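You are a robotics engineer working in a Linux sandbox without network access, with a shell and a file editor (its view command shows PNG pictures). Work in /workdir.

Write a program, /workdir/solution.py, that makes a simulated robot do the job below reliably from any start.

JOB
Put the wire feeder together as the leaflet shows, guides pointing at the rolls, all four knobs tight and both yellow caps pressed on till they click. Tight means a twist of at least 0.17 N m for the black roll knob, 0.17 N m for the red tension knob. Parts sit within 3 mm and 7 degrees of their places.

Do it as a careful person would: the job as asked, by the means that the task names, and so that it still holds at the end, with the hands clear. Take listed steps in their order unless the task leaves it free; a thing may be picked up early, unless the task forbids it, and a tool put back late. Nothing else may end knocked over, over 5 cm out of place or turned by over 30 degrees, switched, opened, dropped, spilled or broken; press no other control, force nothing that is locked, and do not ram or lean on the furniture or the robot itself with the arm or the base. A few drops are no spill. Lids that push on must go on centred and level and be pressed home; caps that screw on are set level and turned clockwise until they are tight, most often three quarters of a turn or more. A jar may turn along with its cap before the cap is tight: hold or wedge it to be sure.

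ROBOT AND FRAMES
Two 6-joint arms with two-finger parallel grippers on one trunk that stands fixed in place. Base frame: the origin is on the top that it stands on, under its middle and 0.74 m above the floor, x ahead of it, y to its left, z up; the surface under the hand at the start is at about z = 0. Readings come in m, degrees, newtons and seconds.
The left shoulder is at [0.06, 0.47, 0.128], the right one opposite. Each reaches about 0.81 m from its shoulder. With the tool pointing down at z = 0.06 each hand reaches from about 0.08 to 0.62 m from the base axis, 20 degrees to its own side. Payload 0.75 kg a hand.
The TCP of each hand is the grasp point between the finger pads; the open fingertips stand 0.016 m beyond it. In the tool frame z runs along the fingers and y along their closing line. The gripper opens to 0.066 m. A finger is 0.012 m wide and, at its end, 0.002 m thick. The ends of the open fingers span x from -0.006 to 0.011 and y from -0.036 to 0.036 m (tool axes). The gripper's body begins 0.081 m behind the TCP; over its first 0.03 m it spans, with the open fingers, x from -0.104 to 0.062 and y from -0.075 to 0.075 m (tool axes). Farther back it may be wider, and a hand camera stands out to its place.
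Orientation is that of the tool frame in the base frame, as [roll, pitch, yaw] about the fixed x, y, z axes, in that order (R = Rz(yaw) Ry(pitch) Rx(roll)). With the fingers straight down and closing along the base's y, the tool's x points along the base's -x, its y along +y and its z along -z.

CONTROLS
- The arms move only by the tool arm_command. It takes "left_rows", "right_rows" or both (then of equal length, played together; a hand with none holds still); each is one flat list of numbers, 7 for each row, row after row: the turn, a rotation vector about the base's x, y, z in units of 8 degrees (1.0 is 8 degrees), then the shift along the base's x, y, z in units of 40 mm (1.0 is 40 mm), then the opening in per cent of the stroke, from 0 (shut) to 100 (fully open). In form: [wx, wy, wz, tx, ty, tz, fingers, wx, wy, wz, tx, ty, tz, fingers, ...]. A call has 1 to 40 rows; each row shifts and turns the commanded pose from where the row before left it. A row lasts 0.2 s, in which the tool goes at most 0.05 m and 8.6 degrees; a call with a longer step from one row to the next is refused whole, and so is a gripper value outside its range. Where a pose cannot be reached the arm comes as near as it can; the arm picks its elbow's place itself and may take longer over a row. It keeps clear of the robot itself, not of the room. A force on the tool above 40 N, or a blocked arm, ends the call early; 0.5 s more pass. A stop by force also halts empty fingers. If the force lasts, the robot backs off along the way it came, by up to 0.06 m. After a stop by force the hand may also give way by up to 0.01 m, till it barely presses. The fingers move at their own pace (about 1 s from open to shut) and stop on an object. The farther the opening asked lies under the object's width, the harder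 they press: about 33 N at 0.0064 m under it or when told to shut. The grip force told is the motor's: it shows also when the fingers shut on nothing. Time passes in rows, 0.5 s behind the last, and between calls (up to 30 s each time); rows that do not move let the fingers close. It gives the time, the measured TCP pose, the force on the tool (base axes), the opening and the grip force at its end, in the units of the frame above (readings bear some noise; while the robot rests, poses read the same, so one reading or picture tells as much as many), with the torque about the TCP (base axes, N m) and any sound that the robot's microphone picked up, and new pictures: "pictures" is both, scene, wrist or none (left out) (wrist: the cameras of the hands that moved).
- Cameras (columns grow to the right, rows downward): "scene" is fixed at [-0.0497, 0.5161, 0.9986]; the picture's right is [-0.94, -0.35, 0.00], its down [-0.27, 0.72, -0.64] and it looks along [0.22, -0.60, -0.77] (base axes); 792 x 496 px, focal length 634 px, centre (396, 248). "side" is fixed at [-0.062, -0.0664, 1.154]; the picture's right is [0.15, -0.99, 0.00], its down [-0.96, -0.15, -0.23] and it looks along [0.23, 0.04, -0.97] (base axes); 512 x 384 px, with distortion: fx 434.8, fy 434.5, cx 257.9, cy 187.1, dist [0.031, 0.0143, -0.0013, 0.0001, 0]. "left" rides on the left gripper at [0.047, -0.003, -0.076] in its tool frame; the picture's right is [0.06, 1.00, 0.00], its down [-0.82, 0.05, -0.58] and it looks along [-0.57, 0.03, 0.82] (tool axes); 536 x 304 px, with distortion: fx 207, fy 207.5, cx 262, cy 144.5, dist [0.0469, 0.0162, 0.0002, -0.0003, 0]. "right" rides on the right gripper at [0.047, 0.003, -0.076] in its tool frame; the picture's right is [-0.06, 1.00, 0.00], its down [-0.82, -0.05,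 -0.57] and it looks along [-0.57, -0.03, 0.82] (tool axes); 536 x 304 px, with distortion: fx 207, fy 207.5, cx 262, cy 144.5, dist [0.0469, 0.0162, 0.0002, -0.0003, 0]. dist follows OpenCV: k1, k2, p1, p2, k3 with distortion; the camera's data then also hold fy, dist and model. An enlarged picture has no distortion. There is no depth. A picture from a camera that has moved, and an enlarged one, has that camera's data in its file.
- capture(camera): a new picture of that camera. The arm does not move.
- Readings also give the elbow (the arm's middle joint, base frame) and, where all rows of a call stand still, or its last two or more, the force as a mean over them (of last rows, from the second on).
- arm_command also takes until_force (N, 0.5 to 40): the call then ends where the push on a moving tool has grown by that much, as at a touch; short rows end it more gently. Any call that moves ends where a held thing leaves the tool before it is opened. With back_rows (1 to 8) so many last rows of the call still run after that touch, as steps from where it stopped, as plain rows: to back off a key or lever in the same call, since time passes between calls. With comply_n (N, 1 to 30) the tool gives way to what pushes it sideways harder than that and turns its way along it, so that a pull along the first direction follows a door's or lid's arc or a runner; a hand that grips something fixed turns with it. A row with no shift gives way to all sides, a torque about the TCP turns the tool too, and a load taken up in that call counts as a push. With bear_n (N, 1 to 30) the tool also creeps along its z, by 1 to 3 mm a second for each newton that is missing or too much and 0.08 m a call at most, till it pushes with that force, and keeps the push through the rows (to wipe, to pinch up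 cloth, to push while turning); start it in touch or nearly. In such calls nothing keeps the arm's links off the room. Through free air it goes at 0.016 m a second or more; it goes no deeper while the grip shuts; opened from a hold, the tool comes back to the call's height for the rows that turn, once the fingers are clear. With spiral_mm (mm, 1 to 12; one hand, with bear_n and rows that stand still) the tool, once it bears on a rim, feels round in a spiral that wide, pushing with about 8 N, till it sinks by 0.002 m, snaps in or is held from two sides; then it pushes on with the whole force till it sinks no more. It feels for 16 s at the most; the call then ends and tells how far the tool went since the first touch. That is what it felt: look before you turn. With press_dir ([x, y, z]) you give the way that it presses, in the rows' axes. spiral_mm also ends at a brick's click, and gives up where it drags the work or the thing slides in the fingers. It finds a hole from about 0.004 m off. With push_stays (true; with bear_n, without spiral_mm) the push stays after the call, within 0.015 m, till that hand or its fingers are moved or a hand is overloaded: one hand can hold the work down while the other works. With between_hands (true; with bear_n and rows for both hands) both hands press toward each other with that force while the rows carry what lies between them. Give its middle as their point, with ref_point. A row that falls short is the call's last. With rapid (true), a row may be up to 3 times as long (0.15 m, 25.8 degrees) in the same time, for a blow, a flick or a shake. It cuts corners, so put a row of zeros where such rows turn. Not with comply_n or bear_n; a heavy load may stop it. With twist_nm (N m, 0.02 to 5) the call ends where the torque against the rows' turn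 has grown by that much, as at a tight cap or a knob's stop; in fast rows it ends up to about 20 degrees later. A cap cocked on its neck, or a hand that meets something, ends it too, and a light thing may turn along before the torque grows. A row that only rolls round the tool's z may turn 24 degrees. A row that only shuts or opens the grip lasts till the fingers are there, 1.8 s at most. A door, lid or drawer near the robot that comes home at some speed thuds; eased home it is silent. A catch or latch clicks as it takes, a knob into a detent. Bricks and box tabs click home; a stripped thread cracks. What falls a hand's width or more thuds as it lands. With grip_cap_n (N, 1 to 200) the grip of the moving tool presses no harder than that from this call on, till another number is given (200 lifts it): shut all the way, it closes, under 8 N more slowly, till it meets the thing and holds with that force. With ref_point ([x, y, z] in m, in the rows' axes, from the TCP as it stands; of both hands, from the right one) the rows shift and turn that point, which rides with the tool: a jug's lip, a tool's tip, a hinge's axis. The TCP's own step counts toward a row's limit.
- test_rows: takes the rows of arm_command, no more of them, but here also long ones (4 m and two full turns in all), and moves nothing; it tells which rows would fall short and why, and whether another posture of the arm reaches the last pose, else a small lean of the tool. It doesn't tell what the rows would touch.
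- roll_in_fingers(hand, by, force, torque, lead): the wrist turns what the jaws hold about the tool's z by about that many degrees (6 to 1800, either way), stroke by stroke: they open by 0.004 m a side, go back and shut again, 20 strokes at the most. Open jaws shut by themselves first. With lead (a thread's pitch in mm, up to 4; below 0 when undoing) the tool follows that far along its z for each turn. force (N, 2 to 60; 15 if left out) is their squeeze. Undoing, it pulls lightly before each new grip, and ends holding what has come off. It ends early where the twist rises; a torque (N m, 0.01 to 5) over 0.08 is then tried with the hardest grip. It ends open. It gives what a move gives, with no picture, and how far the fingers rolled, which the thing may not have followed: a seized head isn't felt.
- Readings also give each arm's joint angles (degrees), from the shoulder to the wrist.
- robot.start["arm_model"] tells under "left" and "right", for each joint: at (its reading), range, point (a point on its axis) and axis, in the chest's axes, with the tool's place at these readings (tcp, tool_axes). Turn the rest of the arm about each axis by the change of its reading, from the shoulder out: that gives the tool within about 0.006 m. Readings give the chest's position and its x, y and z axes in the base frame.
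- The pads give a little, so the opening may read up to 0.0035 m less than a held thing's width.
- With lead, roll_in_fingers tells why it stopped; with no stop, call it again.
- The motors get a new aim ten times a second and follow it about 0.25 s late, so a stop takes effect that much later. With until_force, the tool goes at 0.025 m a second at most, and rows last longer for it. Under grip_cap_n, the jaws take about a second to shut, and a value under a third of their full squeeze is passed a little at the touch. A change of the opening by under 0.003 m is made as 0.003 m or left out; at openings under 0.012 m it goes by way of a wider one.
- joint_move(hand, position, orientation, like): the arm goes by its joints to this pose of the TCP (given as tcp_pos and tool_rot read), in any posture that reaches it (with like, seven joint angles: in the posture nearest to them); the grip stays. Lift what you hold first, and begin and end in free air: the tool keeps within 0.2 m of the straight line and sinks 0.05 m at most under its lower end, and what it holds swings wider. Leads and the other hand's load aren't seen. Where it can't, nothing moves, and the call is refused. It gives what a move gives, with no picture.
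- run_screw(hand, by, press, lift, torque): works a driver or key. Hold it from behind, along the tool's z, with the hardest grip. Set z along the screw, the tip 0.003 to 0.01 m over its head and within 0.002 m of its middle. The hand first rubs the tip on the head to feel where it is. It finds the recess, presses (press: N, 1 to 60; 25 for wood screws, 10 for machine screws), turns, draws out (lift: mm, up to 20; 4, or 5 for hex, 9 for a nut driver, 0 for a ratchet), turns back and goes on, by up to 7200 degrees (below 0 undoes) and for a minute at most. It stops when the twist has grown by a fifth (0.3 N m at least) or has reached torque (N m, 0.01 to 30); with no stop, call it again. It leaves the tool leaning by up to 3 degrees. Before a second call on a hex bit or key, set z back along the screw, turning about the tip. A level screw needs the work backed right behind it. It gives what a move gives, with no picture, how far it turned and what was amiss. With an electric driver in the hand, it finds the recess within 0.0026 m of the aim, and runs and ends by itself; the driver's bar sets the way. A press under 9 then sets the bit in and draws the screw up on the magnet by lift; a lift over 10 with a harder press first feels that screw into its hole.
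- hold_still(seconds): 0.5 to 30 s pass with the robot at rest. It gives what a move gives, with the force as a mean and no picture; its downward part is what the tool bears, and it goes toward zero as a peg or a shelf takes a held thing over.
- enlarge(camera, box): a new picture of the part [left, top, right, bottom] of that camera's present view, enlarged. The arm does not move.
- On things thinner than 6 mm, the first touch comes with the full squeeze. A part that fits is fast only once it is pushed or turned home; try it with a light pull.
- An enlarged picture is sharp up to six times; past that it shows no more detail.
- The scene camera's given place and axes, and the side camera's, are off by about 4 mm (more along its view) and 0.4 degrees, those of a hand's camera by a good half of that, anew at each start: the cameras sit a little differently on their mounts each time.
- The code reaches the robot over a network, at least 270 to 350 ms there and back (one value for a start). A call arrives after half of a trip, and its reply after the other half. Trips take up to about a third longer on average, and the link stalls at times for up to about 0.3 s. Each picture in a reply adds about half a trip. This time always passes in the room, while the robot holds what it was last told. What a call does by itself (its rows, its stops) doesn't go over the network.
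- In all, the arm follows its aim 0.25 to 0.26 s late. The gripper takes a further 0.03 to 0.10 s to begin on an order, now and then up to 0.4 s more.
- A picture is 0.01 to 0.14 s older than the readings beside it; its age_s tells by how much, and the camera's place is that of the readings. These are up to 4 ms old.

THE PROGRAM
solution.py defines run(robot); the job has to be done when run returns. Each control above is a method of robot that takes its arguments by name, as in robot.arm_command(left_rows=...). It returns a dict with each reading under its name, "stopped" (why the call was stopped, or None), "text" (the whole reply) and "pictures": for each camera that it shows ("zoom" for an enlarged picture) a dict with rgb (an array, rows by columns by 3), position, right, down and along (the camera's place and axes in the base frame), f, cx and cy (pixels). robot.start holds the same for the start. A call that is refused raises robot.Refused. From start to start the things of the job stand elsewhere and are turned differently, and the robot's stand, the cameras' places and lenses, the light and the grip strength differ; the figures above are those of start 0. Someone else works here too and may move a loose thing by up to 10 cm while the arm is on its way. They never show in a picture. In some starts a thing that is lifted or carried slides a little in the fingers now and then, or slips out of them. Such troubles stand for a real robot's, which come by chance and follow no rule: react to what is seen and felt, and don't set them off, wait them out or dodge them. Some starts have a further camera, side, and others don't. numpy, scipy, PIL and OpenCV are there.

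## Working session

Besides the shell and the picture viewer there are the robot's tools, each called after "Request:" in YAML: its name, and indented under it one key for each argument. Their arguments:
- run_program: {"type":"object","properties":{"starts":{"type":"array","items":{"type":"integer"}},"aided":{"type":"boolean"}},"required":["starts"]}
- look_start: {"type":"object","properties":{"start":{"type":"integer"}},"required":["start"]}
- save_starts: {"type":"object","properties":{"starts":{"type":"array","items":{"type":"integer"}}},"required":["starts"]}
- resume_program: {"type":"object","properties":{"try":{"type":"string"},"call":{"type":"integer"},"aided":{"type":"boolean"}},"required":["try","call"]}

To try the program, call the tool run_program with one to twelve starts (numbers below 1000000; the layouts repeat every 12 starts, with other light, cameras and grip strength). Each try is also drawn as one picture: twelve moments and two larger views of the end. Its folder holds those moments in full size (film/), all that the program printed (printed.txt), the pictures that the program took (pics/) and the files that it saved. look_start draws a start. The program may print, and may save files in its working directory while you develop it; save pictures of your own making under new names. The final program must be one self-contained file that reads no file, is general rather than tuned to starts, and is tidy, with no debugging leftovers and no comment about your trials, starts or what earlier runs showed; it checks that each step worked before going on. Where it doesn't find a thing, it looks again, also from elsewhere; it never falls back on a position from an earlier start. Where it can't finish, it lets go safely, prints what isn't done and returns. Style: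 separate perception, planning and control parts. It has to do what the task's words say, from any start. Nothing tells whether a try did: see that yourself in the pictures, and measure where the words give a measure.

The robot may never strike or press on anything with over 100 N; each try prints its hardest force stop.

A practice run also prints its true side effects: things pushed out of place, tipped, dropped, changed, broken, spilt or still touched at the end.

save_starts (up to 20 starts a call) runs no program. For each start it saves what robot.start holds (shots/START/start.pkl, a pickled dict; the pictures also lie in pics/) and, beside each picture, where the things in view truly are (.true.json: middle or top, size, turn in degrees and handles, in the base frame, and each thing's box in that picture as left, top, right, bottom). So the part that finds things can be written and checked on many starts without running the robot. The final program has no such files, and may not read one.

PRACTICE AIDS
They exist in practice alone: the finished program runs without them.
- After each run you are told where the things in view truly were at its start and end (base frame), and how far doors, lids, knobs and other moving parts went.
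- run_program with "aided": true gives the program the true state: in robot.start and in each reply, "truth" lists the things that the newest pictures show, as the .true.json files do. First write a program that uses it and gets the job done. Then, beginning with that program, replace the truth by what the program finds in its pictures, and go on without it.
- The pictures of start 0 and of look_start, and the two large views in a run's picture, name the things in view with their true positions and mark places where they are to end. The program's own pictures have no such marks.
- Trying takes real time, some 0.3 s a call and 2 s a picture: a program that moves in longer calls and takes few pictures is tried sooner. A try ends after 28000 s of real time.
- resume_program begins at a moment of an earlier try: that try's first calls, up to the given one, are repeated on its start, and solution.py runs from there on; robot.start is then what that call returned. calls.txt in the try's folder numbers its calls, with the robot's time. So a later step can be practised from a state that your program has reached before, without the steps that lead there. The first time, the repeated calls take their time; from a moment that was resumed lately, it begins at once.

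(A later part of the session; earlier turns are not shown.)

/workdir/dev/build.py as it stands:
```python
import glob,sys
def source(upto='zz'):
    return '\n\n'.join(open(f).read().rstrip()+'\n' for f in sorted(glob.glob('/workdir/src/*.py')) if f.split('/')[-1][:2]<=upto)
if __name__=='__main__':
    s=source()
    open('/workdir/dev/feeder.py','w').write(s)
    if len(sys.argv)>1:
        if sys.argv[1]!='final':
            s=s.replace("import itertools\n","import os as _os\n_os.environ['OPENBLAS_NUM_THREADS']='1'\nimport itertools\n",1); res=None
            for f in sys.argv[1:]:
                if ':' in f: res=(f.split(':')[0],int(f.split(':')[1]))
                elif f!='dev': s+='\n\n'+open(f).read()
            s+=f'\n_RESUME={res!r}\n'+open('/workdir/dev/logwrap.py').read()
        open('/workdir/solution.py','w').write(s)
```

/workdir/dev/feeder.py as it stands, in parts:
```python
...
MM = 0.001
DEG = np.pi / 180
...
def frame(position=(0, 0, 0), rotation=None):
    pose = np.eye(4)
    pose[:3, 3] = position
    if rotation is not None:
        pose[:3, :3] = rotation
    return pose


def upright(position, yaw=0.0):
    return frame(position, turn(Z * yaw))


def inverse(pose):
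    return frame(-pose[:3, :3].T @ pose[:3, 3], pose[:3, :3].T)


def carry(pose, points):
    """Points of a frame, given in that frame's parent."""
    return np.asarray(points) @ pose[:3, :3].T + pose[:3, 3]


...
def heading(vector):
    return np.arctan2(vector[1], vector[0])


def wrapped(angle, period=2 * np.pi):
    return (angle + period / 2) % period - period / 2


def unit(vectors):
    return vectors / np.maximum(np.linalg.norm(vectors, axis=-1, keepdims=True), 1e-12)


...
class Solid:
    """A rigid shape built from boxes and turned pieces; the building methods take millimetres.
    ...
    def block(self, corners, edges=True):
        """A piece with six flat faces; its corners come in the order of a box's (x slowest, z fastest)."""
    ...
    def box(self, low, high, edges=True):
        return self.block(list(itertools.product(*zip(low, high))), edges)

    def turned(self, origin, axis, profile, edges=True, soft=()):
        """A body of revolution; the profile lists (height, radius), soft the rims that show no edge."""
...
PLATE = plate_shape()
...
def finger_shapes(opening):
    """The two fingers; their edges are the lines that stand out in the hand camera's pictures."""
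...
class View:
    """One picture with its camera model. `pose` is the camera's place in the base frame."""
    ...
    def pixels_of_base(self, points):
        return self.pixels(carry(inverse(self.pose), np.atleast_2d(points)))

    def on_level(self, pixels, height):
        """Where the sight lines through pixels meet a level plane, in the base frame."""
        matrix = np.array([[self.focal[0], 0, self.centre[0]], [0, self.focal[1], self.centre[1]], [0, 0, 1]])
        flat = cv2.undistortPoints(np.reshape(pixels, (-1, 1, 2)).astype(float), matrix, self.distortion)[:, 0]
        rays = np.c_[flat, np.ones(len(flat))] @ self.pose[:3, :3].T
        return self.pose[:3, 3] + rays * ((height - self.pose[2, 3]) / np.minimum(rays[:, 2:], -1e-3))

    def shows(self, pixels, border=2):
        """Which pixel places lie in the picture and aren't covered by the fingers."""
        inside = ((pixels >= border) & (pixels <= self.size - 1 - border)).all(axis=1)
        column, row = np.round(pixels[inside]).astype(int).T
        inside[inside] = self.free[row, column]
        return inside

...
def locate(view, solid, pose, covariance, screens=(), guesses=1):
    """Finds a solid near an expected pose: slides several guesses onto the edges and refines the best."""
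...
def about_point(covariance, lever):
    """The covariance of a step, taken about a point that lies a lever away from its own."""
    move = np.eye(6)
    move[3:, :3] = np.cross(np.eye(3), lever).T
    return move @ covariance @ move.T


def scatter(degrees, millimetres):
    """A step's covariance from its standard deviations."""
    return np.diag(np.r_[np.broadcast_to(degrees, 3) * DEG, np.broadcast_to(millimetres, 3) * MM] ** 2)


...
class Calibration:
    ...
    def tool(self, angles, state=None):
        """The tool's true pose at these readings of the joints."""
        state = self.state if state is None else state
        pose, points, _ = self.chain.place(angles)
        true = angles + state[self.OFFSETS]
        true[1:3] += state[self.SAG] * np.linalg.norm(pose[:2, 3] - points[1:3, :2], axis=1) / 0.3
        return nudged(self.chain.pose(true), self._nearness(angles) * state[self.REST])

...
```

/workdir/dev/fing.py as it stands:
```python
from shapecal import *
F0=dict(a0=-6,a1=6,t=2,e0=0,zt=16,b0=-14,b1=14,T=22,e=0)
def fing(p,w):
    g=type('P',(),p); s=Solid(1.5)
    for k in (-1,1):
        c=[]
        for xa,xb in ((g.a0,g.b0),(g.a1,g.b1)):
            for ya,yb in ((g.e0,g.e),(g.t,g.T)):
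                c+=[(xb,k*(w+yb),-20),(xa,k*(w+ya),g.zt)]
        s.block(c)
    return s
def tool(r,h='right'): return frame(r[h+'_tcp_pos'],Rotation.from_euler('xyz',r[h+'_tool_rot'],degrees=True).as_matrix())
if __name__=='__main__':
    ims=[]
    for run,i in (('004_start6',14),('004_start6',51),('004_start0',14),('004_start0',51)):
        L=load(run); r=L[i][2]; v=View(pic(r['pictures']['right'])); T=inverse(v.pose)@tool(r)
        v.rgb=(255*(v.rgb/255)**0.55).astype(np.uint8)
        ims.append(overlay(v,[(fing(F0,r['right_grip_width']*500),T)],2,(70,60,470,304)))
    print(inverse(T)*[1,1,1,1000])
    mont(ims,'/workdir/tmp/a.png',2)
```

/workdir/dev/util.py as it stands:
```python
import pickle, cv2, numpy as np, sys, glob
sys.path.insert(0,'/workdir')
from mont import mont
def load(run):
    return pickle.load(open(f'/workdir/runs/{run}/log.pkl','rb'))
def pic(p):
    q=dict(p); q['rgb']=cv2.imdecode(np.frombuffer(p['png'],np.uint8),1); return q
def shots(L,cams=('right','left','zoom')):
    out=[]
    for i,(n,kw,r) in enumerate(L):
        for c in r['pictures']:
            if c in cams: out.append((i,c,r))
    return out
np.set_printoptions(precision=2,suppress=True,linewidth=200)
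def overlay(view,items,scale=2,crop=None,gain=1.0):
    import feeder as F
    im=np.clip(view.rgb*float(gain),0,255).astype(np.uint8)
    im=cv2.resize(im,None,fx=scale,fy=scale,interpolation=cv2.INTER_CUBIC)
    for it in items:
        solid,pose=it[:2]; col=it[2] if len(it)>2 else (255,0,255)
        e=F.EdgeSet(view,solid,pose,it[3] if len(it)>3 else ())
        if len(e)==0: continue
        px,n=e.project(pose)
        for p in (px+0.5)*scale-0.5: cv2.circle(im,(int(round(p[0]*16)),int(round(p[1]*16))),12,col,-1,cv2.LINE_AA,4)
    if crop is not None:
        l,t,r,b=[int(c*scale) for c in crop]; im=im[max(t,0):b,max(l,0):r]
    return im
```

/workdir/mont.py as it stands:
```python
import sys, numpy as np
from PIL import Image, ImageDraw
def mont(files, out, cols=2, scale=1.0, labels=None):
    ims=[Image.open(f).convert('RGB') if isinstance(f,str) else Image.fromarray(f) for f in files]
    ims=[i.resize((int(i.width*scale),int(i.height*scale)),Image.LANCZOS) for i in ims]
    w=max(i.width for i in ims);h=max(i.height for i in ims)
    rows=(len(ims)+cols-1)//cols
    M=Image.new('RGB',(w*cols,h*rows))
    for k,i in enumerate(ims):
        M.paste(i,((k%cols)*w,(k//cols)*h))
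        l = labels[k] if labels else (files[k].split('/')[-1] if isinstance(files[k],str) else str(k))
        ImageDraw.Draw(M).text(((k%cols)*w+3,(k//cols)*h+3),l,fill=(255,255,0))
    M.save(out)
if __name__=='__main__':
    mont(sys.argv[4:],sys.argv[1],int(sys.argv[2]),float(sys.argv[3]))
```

View /workdir/tmp/a.png

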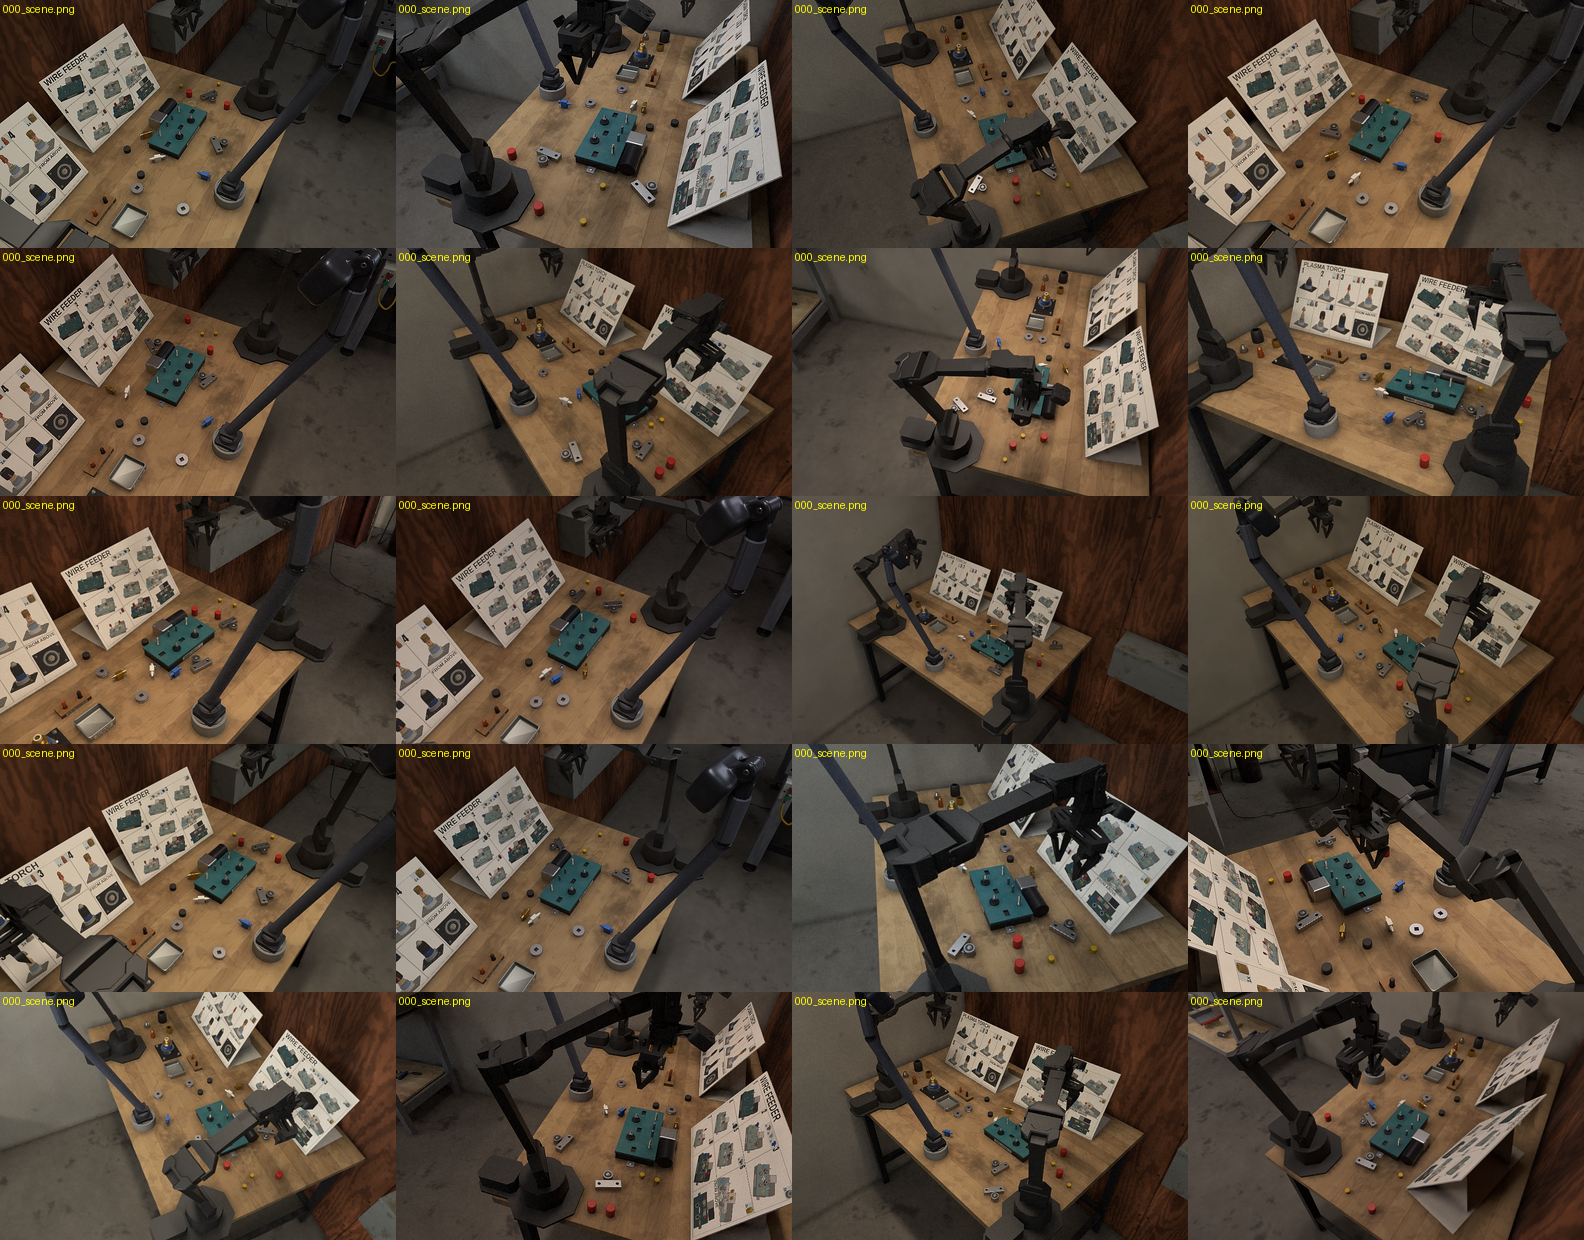

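```bash
cd /workdir && cat > src/35_colour.py <<'E'
# =============================================================================
# Perception: colours, the plate and the leaflets
# =============================================================================

def ramp(value, zero, one):
    return np.clip((value - zero) / (one - zero), 0, 1)


class Colours:
    """A view's colours as seen against the table's own, which takes out light and colour cast."""

    def __init__(self, view):
        self.view = view
        red, green, blue = np.log(view.image + 6).transpose(2, 0, 1)
        tones = np.stack([red - green, blue - green, green], axis=2)
        pixels = view.pixels_of_base(TABLE_GRID)
        column, row = np.round(pixels[view.shows(pixels)]).astype(int).T
        samples = tones[row, column]
        wood = samples[(samples[:, 0] > 0.08) & (samples[:, 1] < -0.2)]
        self.table_tone = np.median(wood, axis=0) if len(wood) > 10 else np.array([0.3, -0.4, 4.6])
        self.redder, self.bluer, self.lighter = (tones - np.float32(self.table_tone)).transpose(2, 0, 1)

    def teal(self):
        return ramp(self.redder, -0.4, -0.6) * ramp(self.bluer, 0.75, 0.6)

    def paper(self):
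        return ramp(self.bluer, 0.12, 0.22) * ramp(self.lighter, 0.0, 0.25)


def rectangle_probes(corners):
    """Points inside and just outside a rectangle, and the weight of each (below zero outside)."""
    origin, along, across = corners[0], corners[1] - corners[0], corners[3] - corners[0]
    size = np.linalg.norm([along, across], axis=1)
    spots = np.random.default_rng(0).uniform(-20 * MM, size + 20 * MM, (900, 2))
    depth = np.minimum(spots, size - spots).min(axis=1)
    keep = (depth < 15 * MM) | (np.arange(len(spots)) % 6 == 0)
    inside = depth[keep] > 0
    return origin + spots[keep] / size @ [along, across], np.where(inside, 1 / inside.sum(), -0.7 / (~inside).sum())


def best_placement(marks, corners, tries):
    """Where a rectangle (x, y, yaw) best covers what is marked in several views, and how well.

    marks: (view, how much each pixel has the rectangle's colour, weight). tries: places to start from.
    """
    probes, weights = rectangle_probes(corners)
    random = np.random.default_rng(0)

    def cover(places, stride):
        x, y, z = probes[::stride].T
        cos, sin = np.cos(places[:, 2:]), np.sin(places[:, 2:])
        points = np.stack(np.broadcast_arrays(places[:, :1] + cos * x - sin * y, places[:, 1:2] + sin * x + cos * y, z), axis=2)
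        total = 0.0
        for view, mark, weight in marks:
            pixels = view.pixels_of_base(points.reshape(-1, 3)).reshape(len(places), -1, 2).astype(np.float32)
            seen = cv2.remap(np.float32((mark - 0.25) * view.free), pixels, None, cv2.INTER_LINEAR)
            total = total + weight * stride * seen @ weights[::stride]
        return total

    for spread, stride in ((30, 6), (20, 4), (10, 3), (5, 2), (2, 1)):
        best = tries[np.argsort(-cover(tries, stride))[:15]]
        tries = np.r_[best, np.repeat(best, 20, axis=0) + random.normal(size=(20 * len(best), 3)) * spread * MM * (1, 1, 6)]
    scores = cover(tries, 1)
    x, y, yaw = tries[scores.argmax()]
    return upright((x, y, 0), yaw), scores.max()


def places_on_table(count=3000):
    return np.random.default_rng(0).uniform((0.0, -0.6, -np.pi), (0.75, 0.6, np.pi), (count, 3))
E
cat >> src/20_shapes.py <<'E'
TABLE_GRID = np.array([(x, y, 0) for x in np.arange(-0.06, 0.66, 0.015) for y in np.arange(-0.56, 0.30, 0.015)])
PLATE_TOP = np.array([(-118, -55, 35), (118, -55, 35), (118, 70, 35), (-118, 70, 35)]) * MM
LEAFLET_FACE = np.array([(-210, -96, 1), (210, -96, 1), (210, 89, 265), (-210, 89, 265)]) * MM
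E
python3 dev/build.py; cd dev; cat > t1.py <<'E'
from util import *
from feeder import *
import time
ims=[]
for s in range(32):
    st=pickle.load(open(f'/workdir/shots/{s}/start.pkl','rb')); t=time.time()
    for cams in (('scene','side','right'),('scene','right')):
        V=[View(st['pictures'][c]) for c in cams]; C=[Colours(v) for v in V]; V[-1].free[95:]=False
        P,sc=best_placement([(v,c.teal(),1) for v,c in zip(V,C)],PLATE_TOP,places_on_table())
        o=f'{carry(P,PLATE_TOP).mean(0)[:2]*1000//1} {wrapped(heading(P[:3,0])-np.pi/2,np.pi)/DEG:.0f} {sc:.2f} |'; marks=[(v,c.paper(),1) for v,c in zip(V,C)]; Ls=[]
        for k in range(3):
            Lf,sc=best_placement(marks,LEAFLET_FACE,places_on_table()); o+=f' {Lf[:2,3]*1000//1} {heading(Lf[:3,0])/DEG:.0f} {sc:.2f}' if k<2 else f' {sc:.2f}'; Ls.append(Lf)
            for v,m,_ in marks:
                c=carry(Lf,LEAFLET_FACE); cv2.fillConvexPoly(m,np.int32(v.pixels_of_base(c).clip(-3000,3000)),0)
        if len(cams)==2 or s<6: print(s,len(cams),o,C[0].table_tone,C[-1].table_tone)
    if s in (1,13,26,27):
        im=V[0].rgb.copy()
        for T,c in [(P,PLATE_TOP)]+[(l,LEAFLET_FACE) for l in Ls[:2]]: cv2.polylines(im,[np.int32(V[0].pixels_of_base(carry(T,c)))],True,(255,0,255))
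        ims.append(im)
print(time.time()-t)
mont(ims,'/workdir/tmp/a.png',2)
E
python3 t1.py
```

```text
0 3 [ 284. -175.] 2 1.93 | [ 584. -177.] 77 0.66 [ 509. -149.] 91 0.61 0.61 [ 0.32 -0.43  4.38] [ 0.28 -0.43  4.48]
0 2 [ 284. -173.] 2 1.20 | [ 564. -157.] -93 0.57 [585. 187.] -19 0.42 0.16 [ 0.32 -0.43  4.38] [ 0.28 -0.43  4.48]
1 3 [ 286. -171.] 1 1.64 | [ 579. -193.] -90 0.75 [524. 211.] -48 0.19 0.20 [ 0.2  -0.3   4.67] [ 0.23 -0.37  4.66]
1 2 [ 287. -169.] 1 1.01 | [ 579. -183.] -90 0.42 [513. 227.] -51 0.18 0.19 [ 0.2  -0.3   4.67] [ 0.23 -0.37  4.66]
2 3 [ 280. -174.] 2 1.32 | [ 573. -179.] -87 0.97 [603. 179.] -15 0.42 0.27 [ 0.18 -0.27  4.48] [ 0.26 -0.31  4.47]
2 2 [ 282. -176.] -0 1.09 | [ 574. -182.] -87 0.59 [584. 244.] -2 0.36 0.35 [ 0.18 -0.27  4.48] [ 0.26 -0.31  4.47]
3 3 [ 283. -175.] 2 1.33 | [ 596. -149.] -91 0.97 [572. 237.] 159 0.45 0.16 [ 0.27 -0.39  4.54] [ 0.25 -0.4   4.41]
3 2 [ 285. -175.] 1 0.91 | [ 601. -144.] -92 0.57 [584. 182.] -21 0.45 0.22 [ 0.27 -0.39  4.54] [ 0.25 -0.4   4.41]
4 3 [ 278. -161.] 3 1.43 | [ 587. -195.] -88 1.02 [539. 229.] 8 0.67 0.36 [ 0.26 -0.38  4.52] [ 0.29 -0.37  4.58]
4 2 [ 272. -159.] 1 0.84 | [ 576. -189.] -87 0.59 [640. 182.] -16 0.43 0.26 [ 0.26 -0.38  4.52] [ 0.29 -0.37  4.58]
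5 3 [ 269. -166.] 2 1.45 | [ 544. -338.] 151 0.59 [567. 224.] 147 0.52 0.55 [ 0.25 -0.4   4.51] [ 0.26 -0.41  4.48]
5 2 [ 268. -166.] 0 0.71 | [422. -99.] -20 0.42 [ 587. -360.] -67 0.43 0.31 [ 0.25 -0.4   4.51] [ 0.26 -0.41  4.48]
6 2 [ 284. -172.] 1 0.98 | [ 572. -180.] -84 0.54 [569. 184.] 132 0.32 0.24 [ 0.25 -0.39  4.56] [ 0.26 -0.37  4.71]
7 2 [ 287. -215.] 3 1.31 | [638. 335.] 114 0.45 [ 509. -212.] -3 0.36 0.34 [ 0.28 -0.35  4.49] [ 0.24 -0.29  4.6 ]
8 2 [ 288. -169.] 3 0.65 | [ 707. -135.] 102 0.45 [ 672. -142.] 97 0.38 0.29 [ 0.24 -0.36  4.44] [ 0.24 -0.35  4.48]
9 2 [ 284. -167.] 2 1.04 | [ 577. -204.] -87 0.59 [588. 189.] -5 0.41 0.18 [ 0.24 -0.3   4.52] [ 0.24 -0.31  4.56]
10 2 [ 278. -156.] -5 0.55 | [548. 371.] -86 0.51 [ 640. -187.] -123 0.32 0.21 [ 0.31 -0.43  4.62] [ 0.32 -0.4   4.5 ]
11 2 [ 285. -176.] 0 0.85 | [ 606. -257.] -81 0.41 [630. 124.] 34 0.33 0.37 [ 0.22 -0.33  4.56] [ 0.28 -0.38  4.48]
12 2 [ 287. -185.] 0 1.02 | [ 584. -174.] -96 0.57 [597. 174.] -21 0.41 0.22 [ 0.22 -0.36  4.6 ] [ 0.18 -0.34  4.49]
13 2 [ 281. -177.] 1 1.12 | [ 573. -208.] -89 0.52 [564. 394.] -89 0.39 0.08 [ 0.2  -0.27  4.69] [ 0.22 -0.29  4.7 ]
14 2 [ 286. -170.] 1 0.85 | [ 721. -112.] 102 0.46 [ 620. -171.] 94 0.44 0.35 [ 0.26 -0.36  4.43] [ 0.26 -0.35  4.5 ]
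15 2 [ 285. -178.] 1 1.09 | [570.  80.] -67 0.41 [ 590. -265.] -11 0.38 0.42 [ 0.28 -0.4   4.56] [ 0.25 -0.37  4.74]
16 2 [ 285. -173.] 1 0.81 | [ 612. -245.] -80 0.39 [608. 232.] 148 0.36 0.31 [ 0.3  -0.39  4.49] [ 0.33 -0.4   4.57]
17 2 [ 291. -171.] 3 0.25 | [521. 331.] -88 0.58 [ 611. -357.] 14 0.40 0.31 [ 0.27 -0.38  4.53] [ 0.24 -0.34  4.52]
18 2 [ 279. -175.] 2 0.55 | [ 565. -192.] -83 0.54 [523. 325.] -87 0.51 0.12 [ 0.26 -0.35  4.74] [ 0.25 -0.35  4.7 ]
19 2 [ 282. -210.] 2 1.07 | [616. 331.] 124 0.47 [ 568. -206.] -100 0.51 0.30 [ 0.25 -0.36  4.71] [ 0.25 -0.35  4.54]
20 2 [ 285. -166.] 2 0.84 | [ 557. -172.] -85 0.62 [667. 185.] -13 0.39 0.22 [ 0.29 -0.4   4.64] [ 0.25 -0.36  4.47]
21 2 [ 275. -167.] 2 1.01 | [ 608. -155.] 159 0.39 [ 659. -417.] -36 0.44 0.39 [ 0.27 -0.34  4.55] [ 0.26 -0.35  4.54]
22 2 [ 271. -159.] 0 1.04 | [524. 351.] -87 0.65 [ 646. -202.] 51 0.37 0.31 [ 0.26 -0.38  4.51] [ 0.19 -0.3   4.49]
23 2 [ 276. -153.] -0 0.63 | [531. 330.] -89 0.63 [ 587. -221.] -89 0.47 0.06 [ 0.28 -0.43  4.47] [ 0.29 -0.43  4.47]
24 2 [ 278. -171.] 2 1.08 | [ 569. -212.] 141 0.38 [558. 162.] -72 0.42 0.21 [ 0.26 -0.39  4.68] [ 0.26 -0.38  4.67]
25 2 [ 281. -171.] 1 0.80 | [ 602. -198.] -91 0.63 [552. 190.] -13 0.37 0.19 [ 0.23 -0.32  4.55] [ 0.18 -0.28  4.36]
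26 2 [ 279. -186.] 1 0.90 | [ 417. -330.] 94 0.37 [ 734. -215.] 93 0.36 0.35 [ 0.17 -0.28  4.67] [ 0.23 -0.3   4.69]
27 2 [ 283. -166.] 1 1.11 | [633. -55.] 117 0.30 [264. 454.] -82 0.09 0.10 [ 0.26 -0.34  4.64] [ 0.25 -0.35  4.6 ]
28 2 [ 284. -177.] 1 0.61 | [ 584. -216.] -86 0.51 [562. 317.] 38 0.63 0.14 [ 0.24 -0.38  4.71] [ 0.28 -0.39  4.68]
29 2 [ 279. -175.] 1 0.99 | [525. 306.] -89 0.51 [ 570. -269.] 58 0.49 0.12 [ 0.29 -0.37  4.55] [ 0.3  -0.37  4.66]
30 2 [ 272. -159.] -1 0.87 | [537. 351.] -88 0.58 [ 657. -258.] 49 0.38 0.35 [ 0.27 -0.39  4.6 ] [ 0.33 -0.41  4.43]
31 2 [ 282. -221.] 2 1.33 | [561. 413.] -90 0.39 [ 525. -241.] -104 0.46 0.21 [ 0.27 -0.33  4.5 ] [ 0.24 -0.33  4.69]
1.1890974044799805
```

View /workdir/tmp/a.png

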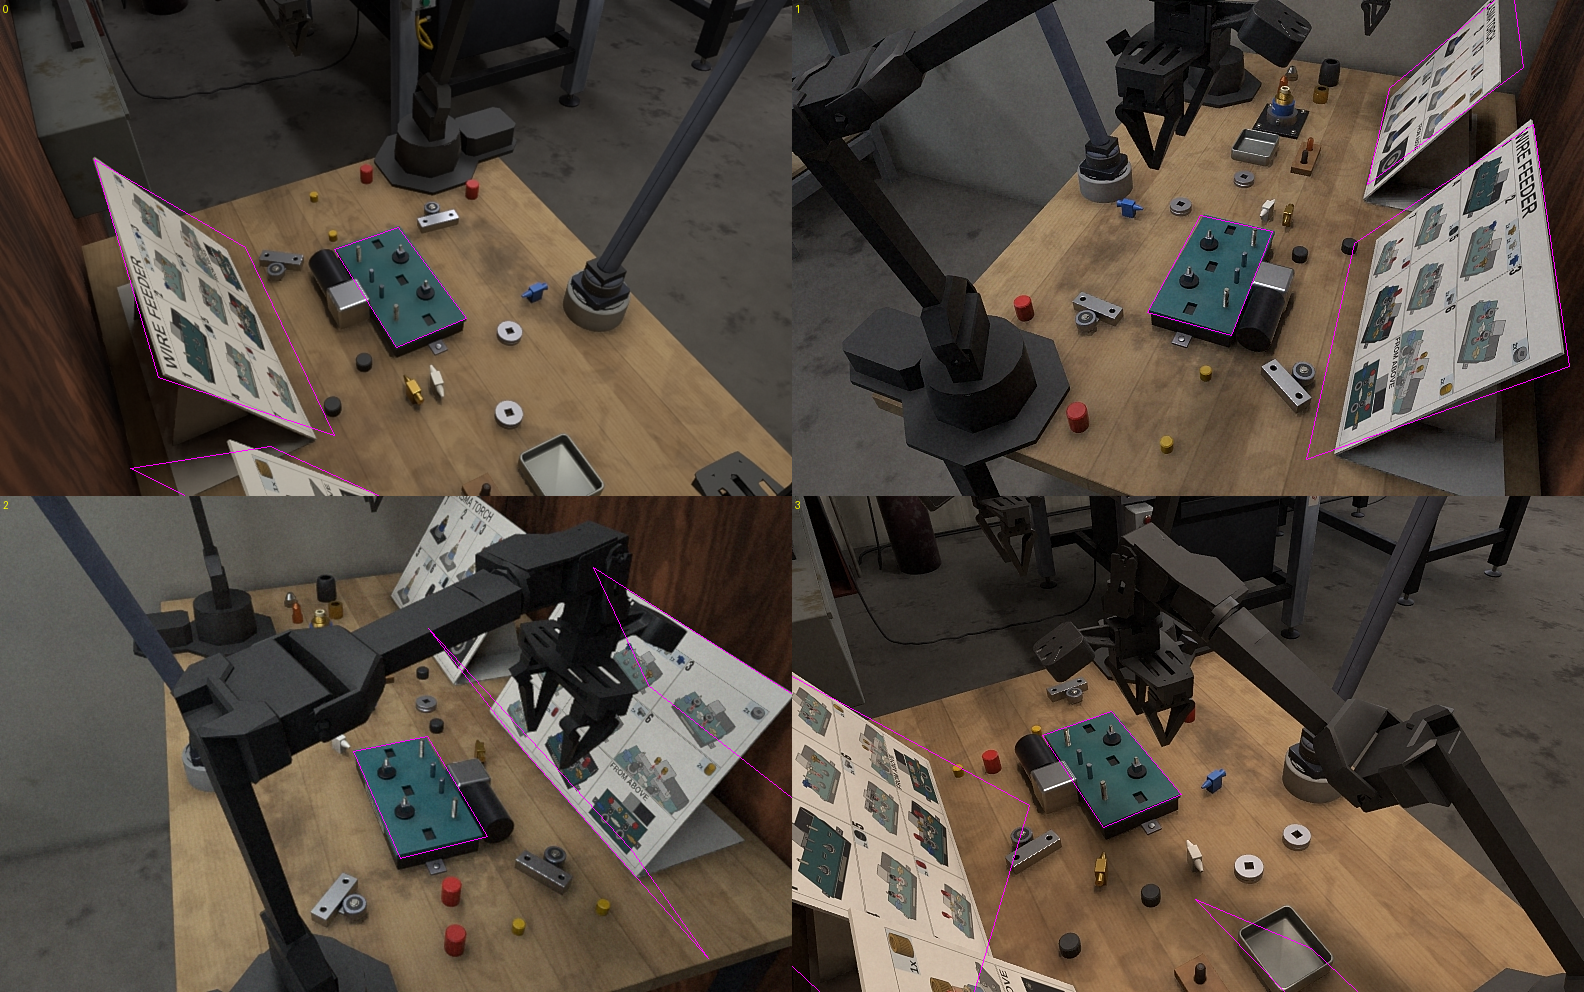

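```bash
cd /workdir/dev; cat > t1.py <<'E'
from util import *
from feeder import *
from fing import tool
def reg(s,c='scene'):
    st=pickle.load(open(f'/workdir/shots/{s}/start.pkl','rb')); v=View(st['pictures'][c]); W=upright((.27,-.17-(.05 if s%12==7 else 0),.035),-90*DEG)
    T=inverse(v.pose)@W; f=locate(v,PLATE,T,about_point(scatter(.5,(5,5,12)),T[:3,3]),guesses=10); v.pose=W@inverse(f.pose); return st,v
Lf=upright((.6,-.187,0),-89*DEG)
for s,pts in ((13,[((773,355),.263),((740,122),.263),((545,452),.002)]),(1,[((95,160),.263),((163,373),.263),((315,438),.002)])):
    st,v=reg(s)
    for p,h in pts: print(s,carry(inverse(Lf),v.on_level(np.array(p),h))*1000)
ims=[]
lf=Solid(6).block([(x,y+d,z) for x in(-210,210) for d in (0,3) for y,z in ((-96,0),(0,264))])
base=Solid(6).turned((0,0,0),Z,[(0,102),(8,102)]).turned((0,0,0),Z,[(8,57),(75,57)]).turned((0,0,0),Z,[(75,45),(150,45)])
mast=Solid(6).turned((0,0,0),Z,[(0,45),(35,45),(90,30)]).turned((0,0,60),unit(np.array([-.3,0,1])),[(0,18),(500,18)])
hand=Solid(4).box((-45,-75,-111),(35,75,-60)).box((-104,-25,-150),(62,25,-70))
for s in (13,26,27,29):
    st,v=reg(s); C=inverse(v.pose)
    it=[(base,C@frame((.06,-.47,0))),(mast,C),(hand,C@tool(st)),(finger_shapes(.066),C@tool(st))]
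    if s==13: it.append((lf,C@Lf))
    if s==29: it.append((lf,C@upright((.548,-.28,0),-87*DEG)))
    v.rgb=(255*(v.rgb/255.)**0.6).astype(np.uint8); ims.append(overlay(v,it,1.2))
mont(ims,'/workdir/tmp/a.png',2)
E
python3 t1.py
```

```text
13 [[209.19  59.44 263.  ]]
13 [[-208.63   58.71  263.  ]]
13 [[204.51 -92.15   2.  ]]
1 [[203.03  55.31 263.  ]]
1 [[-208.78   58.41  263.  ]]
1 [[-208.77  -94.48    2.  ]]
```

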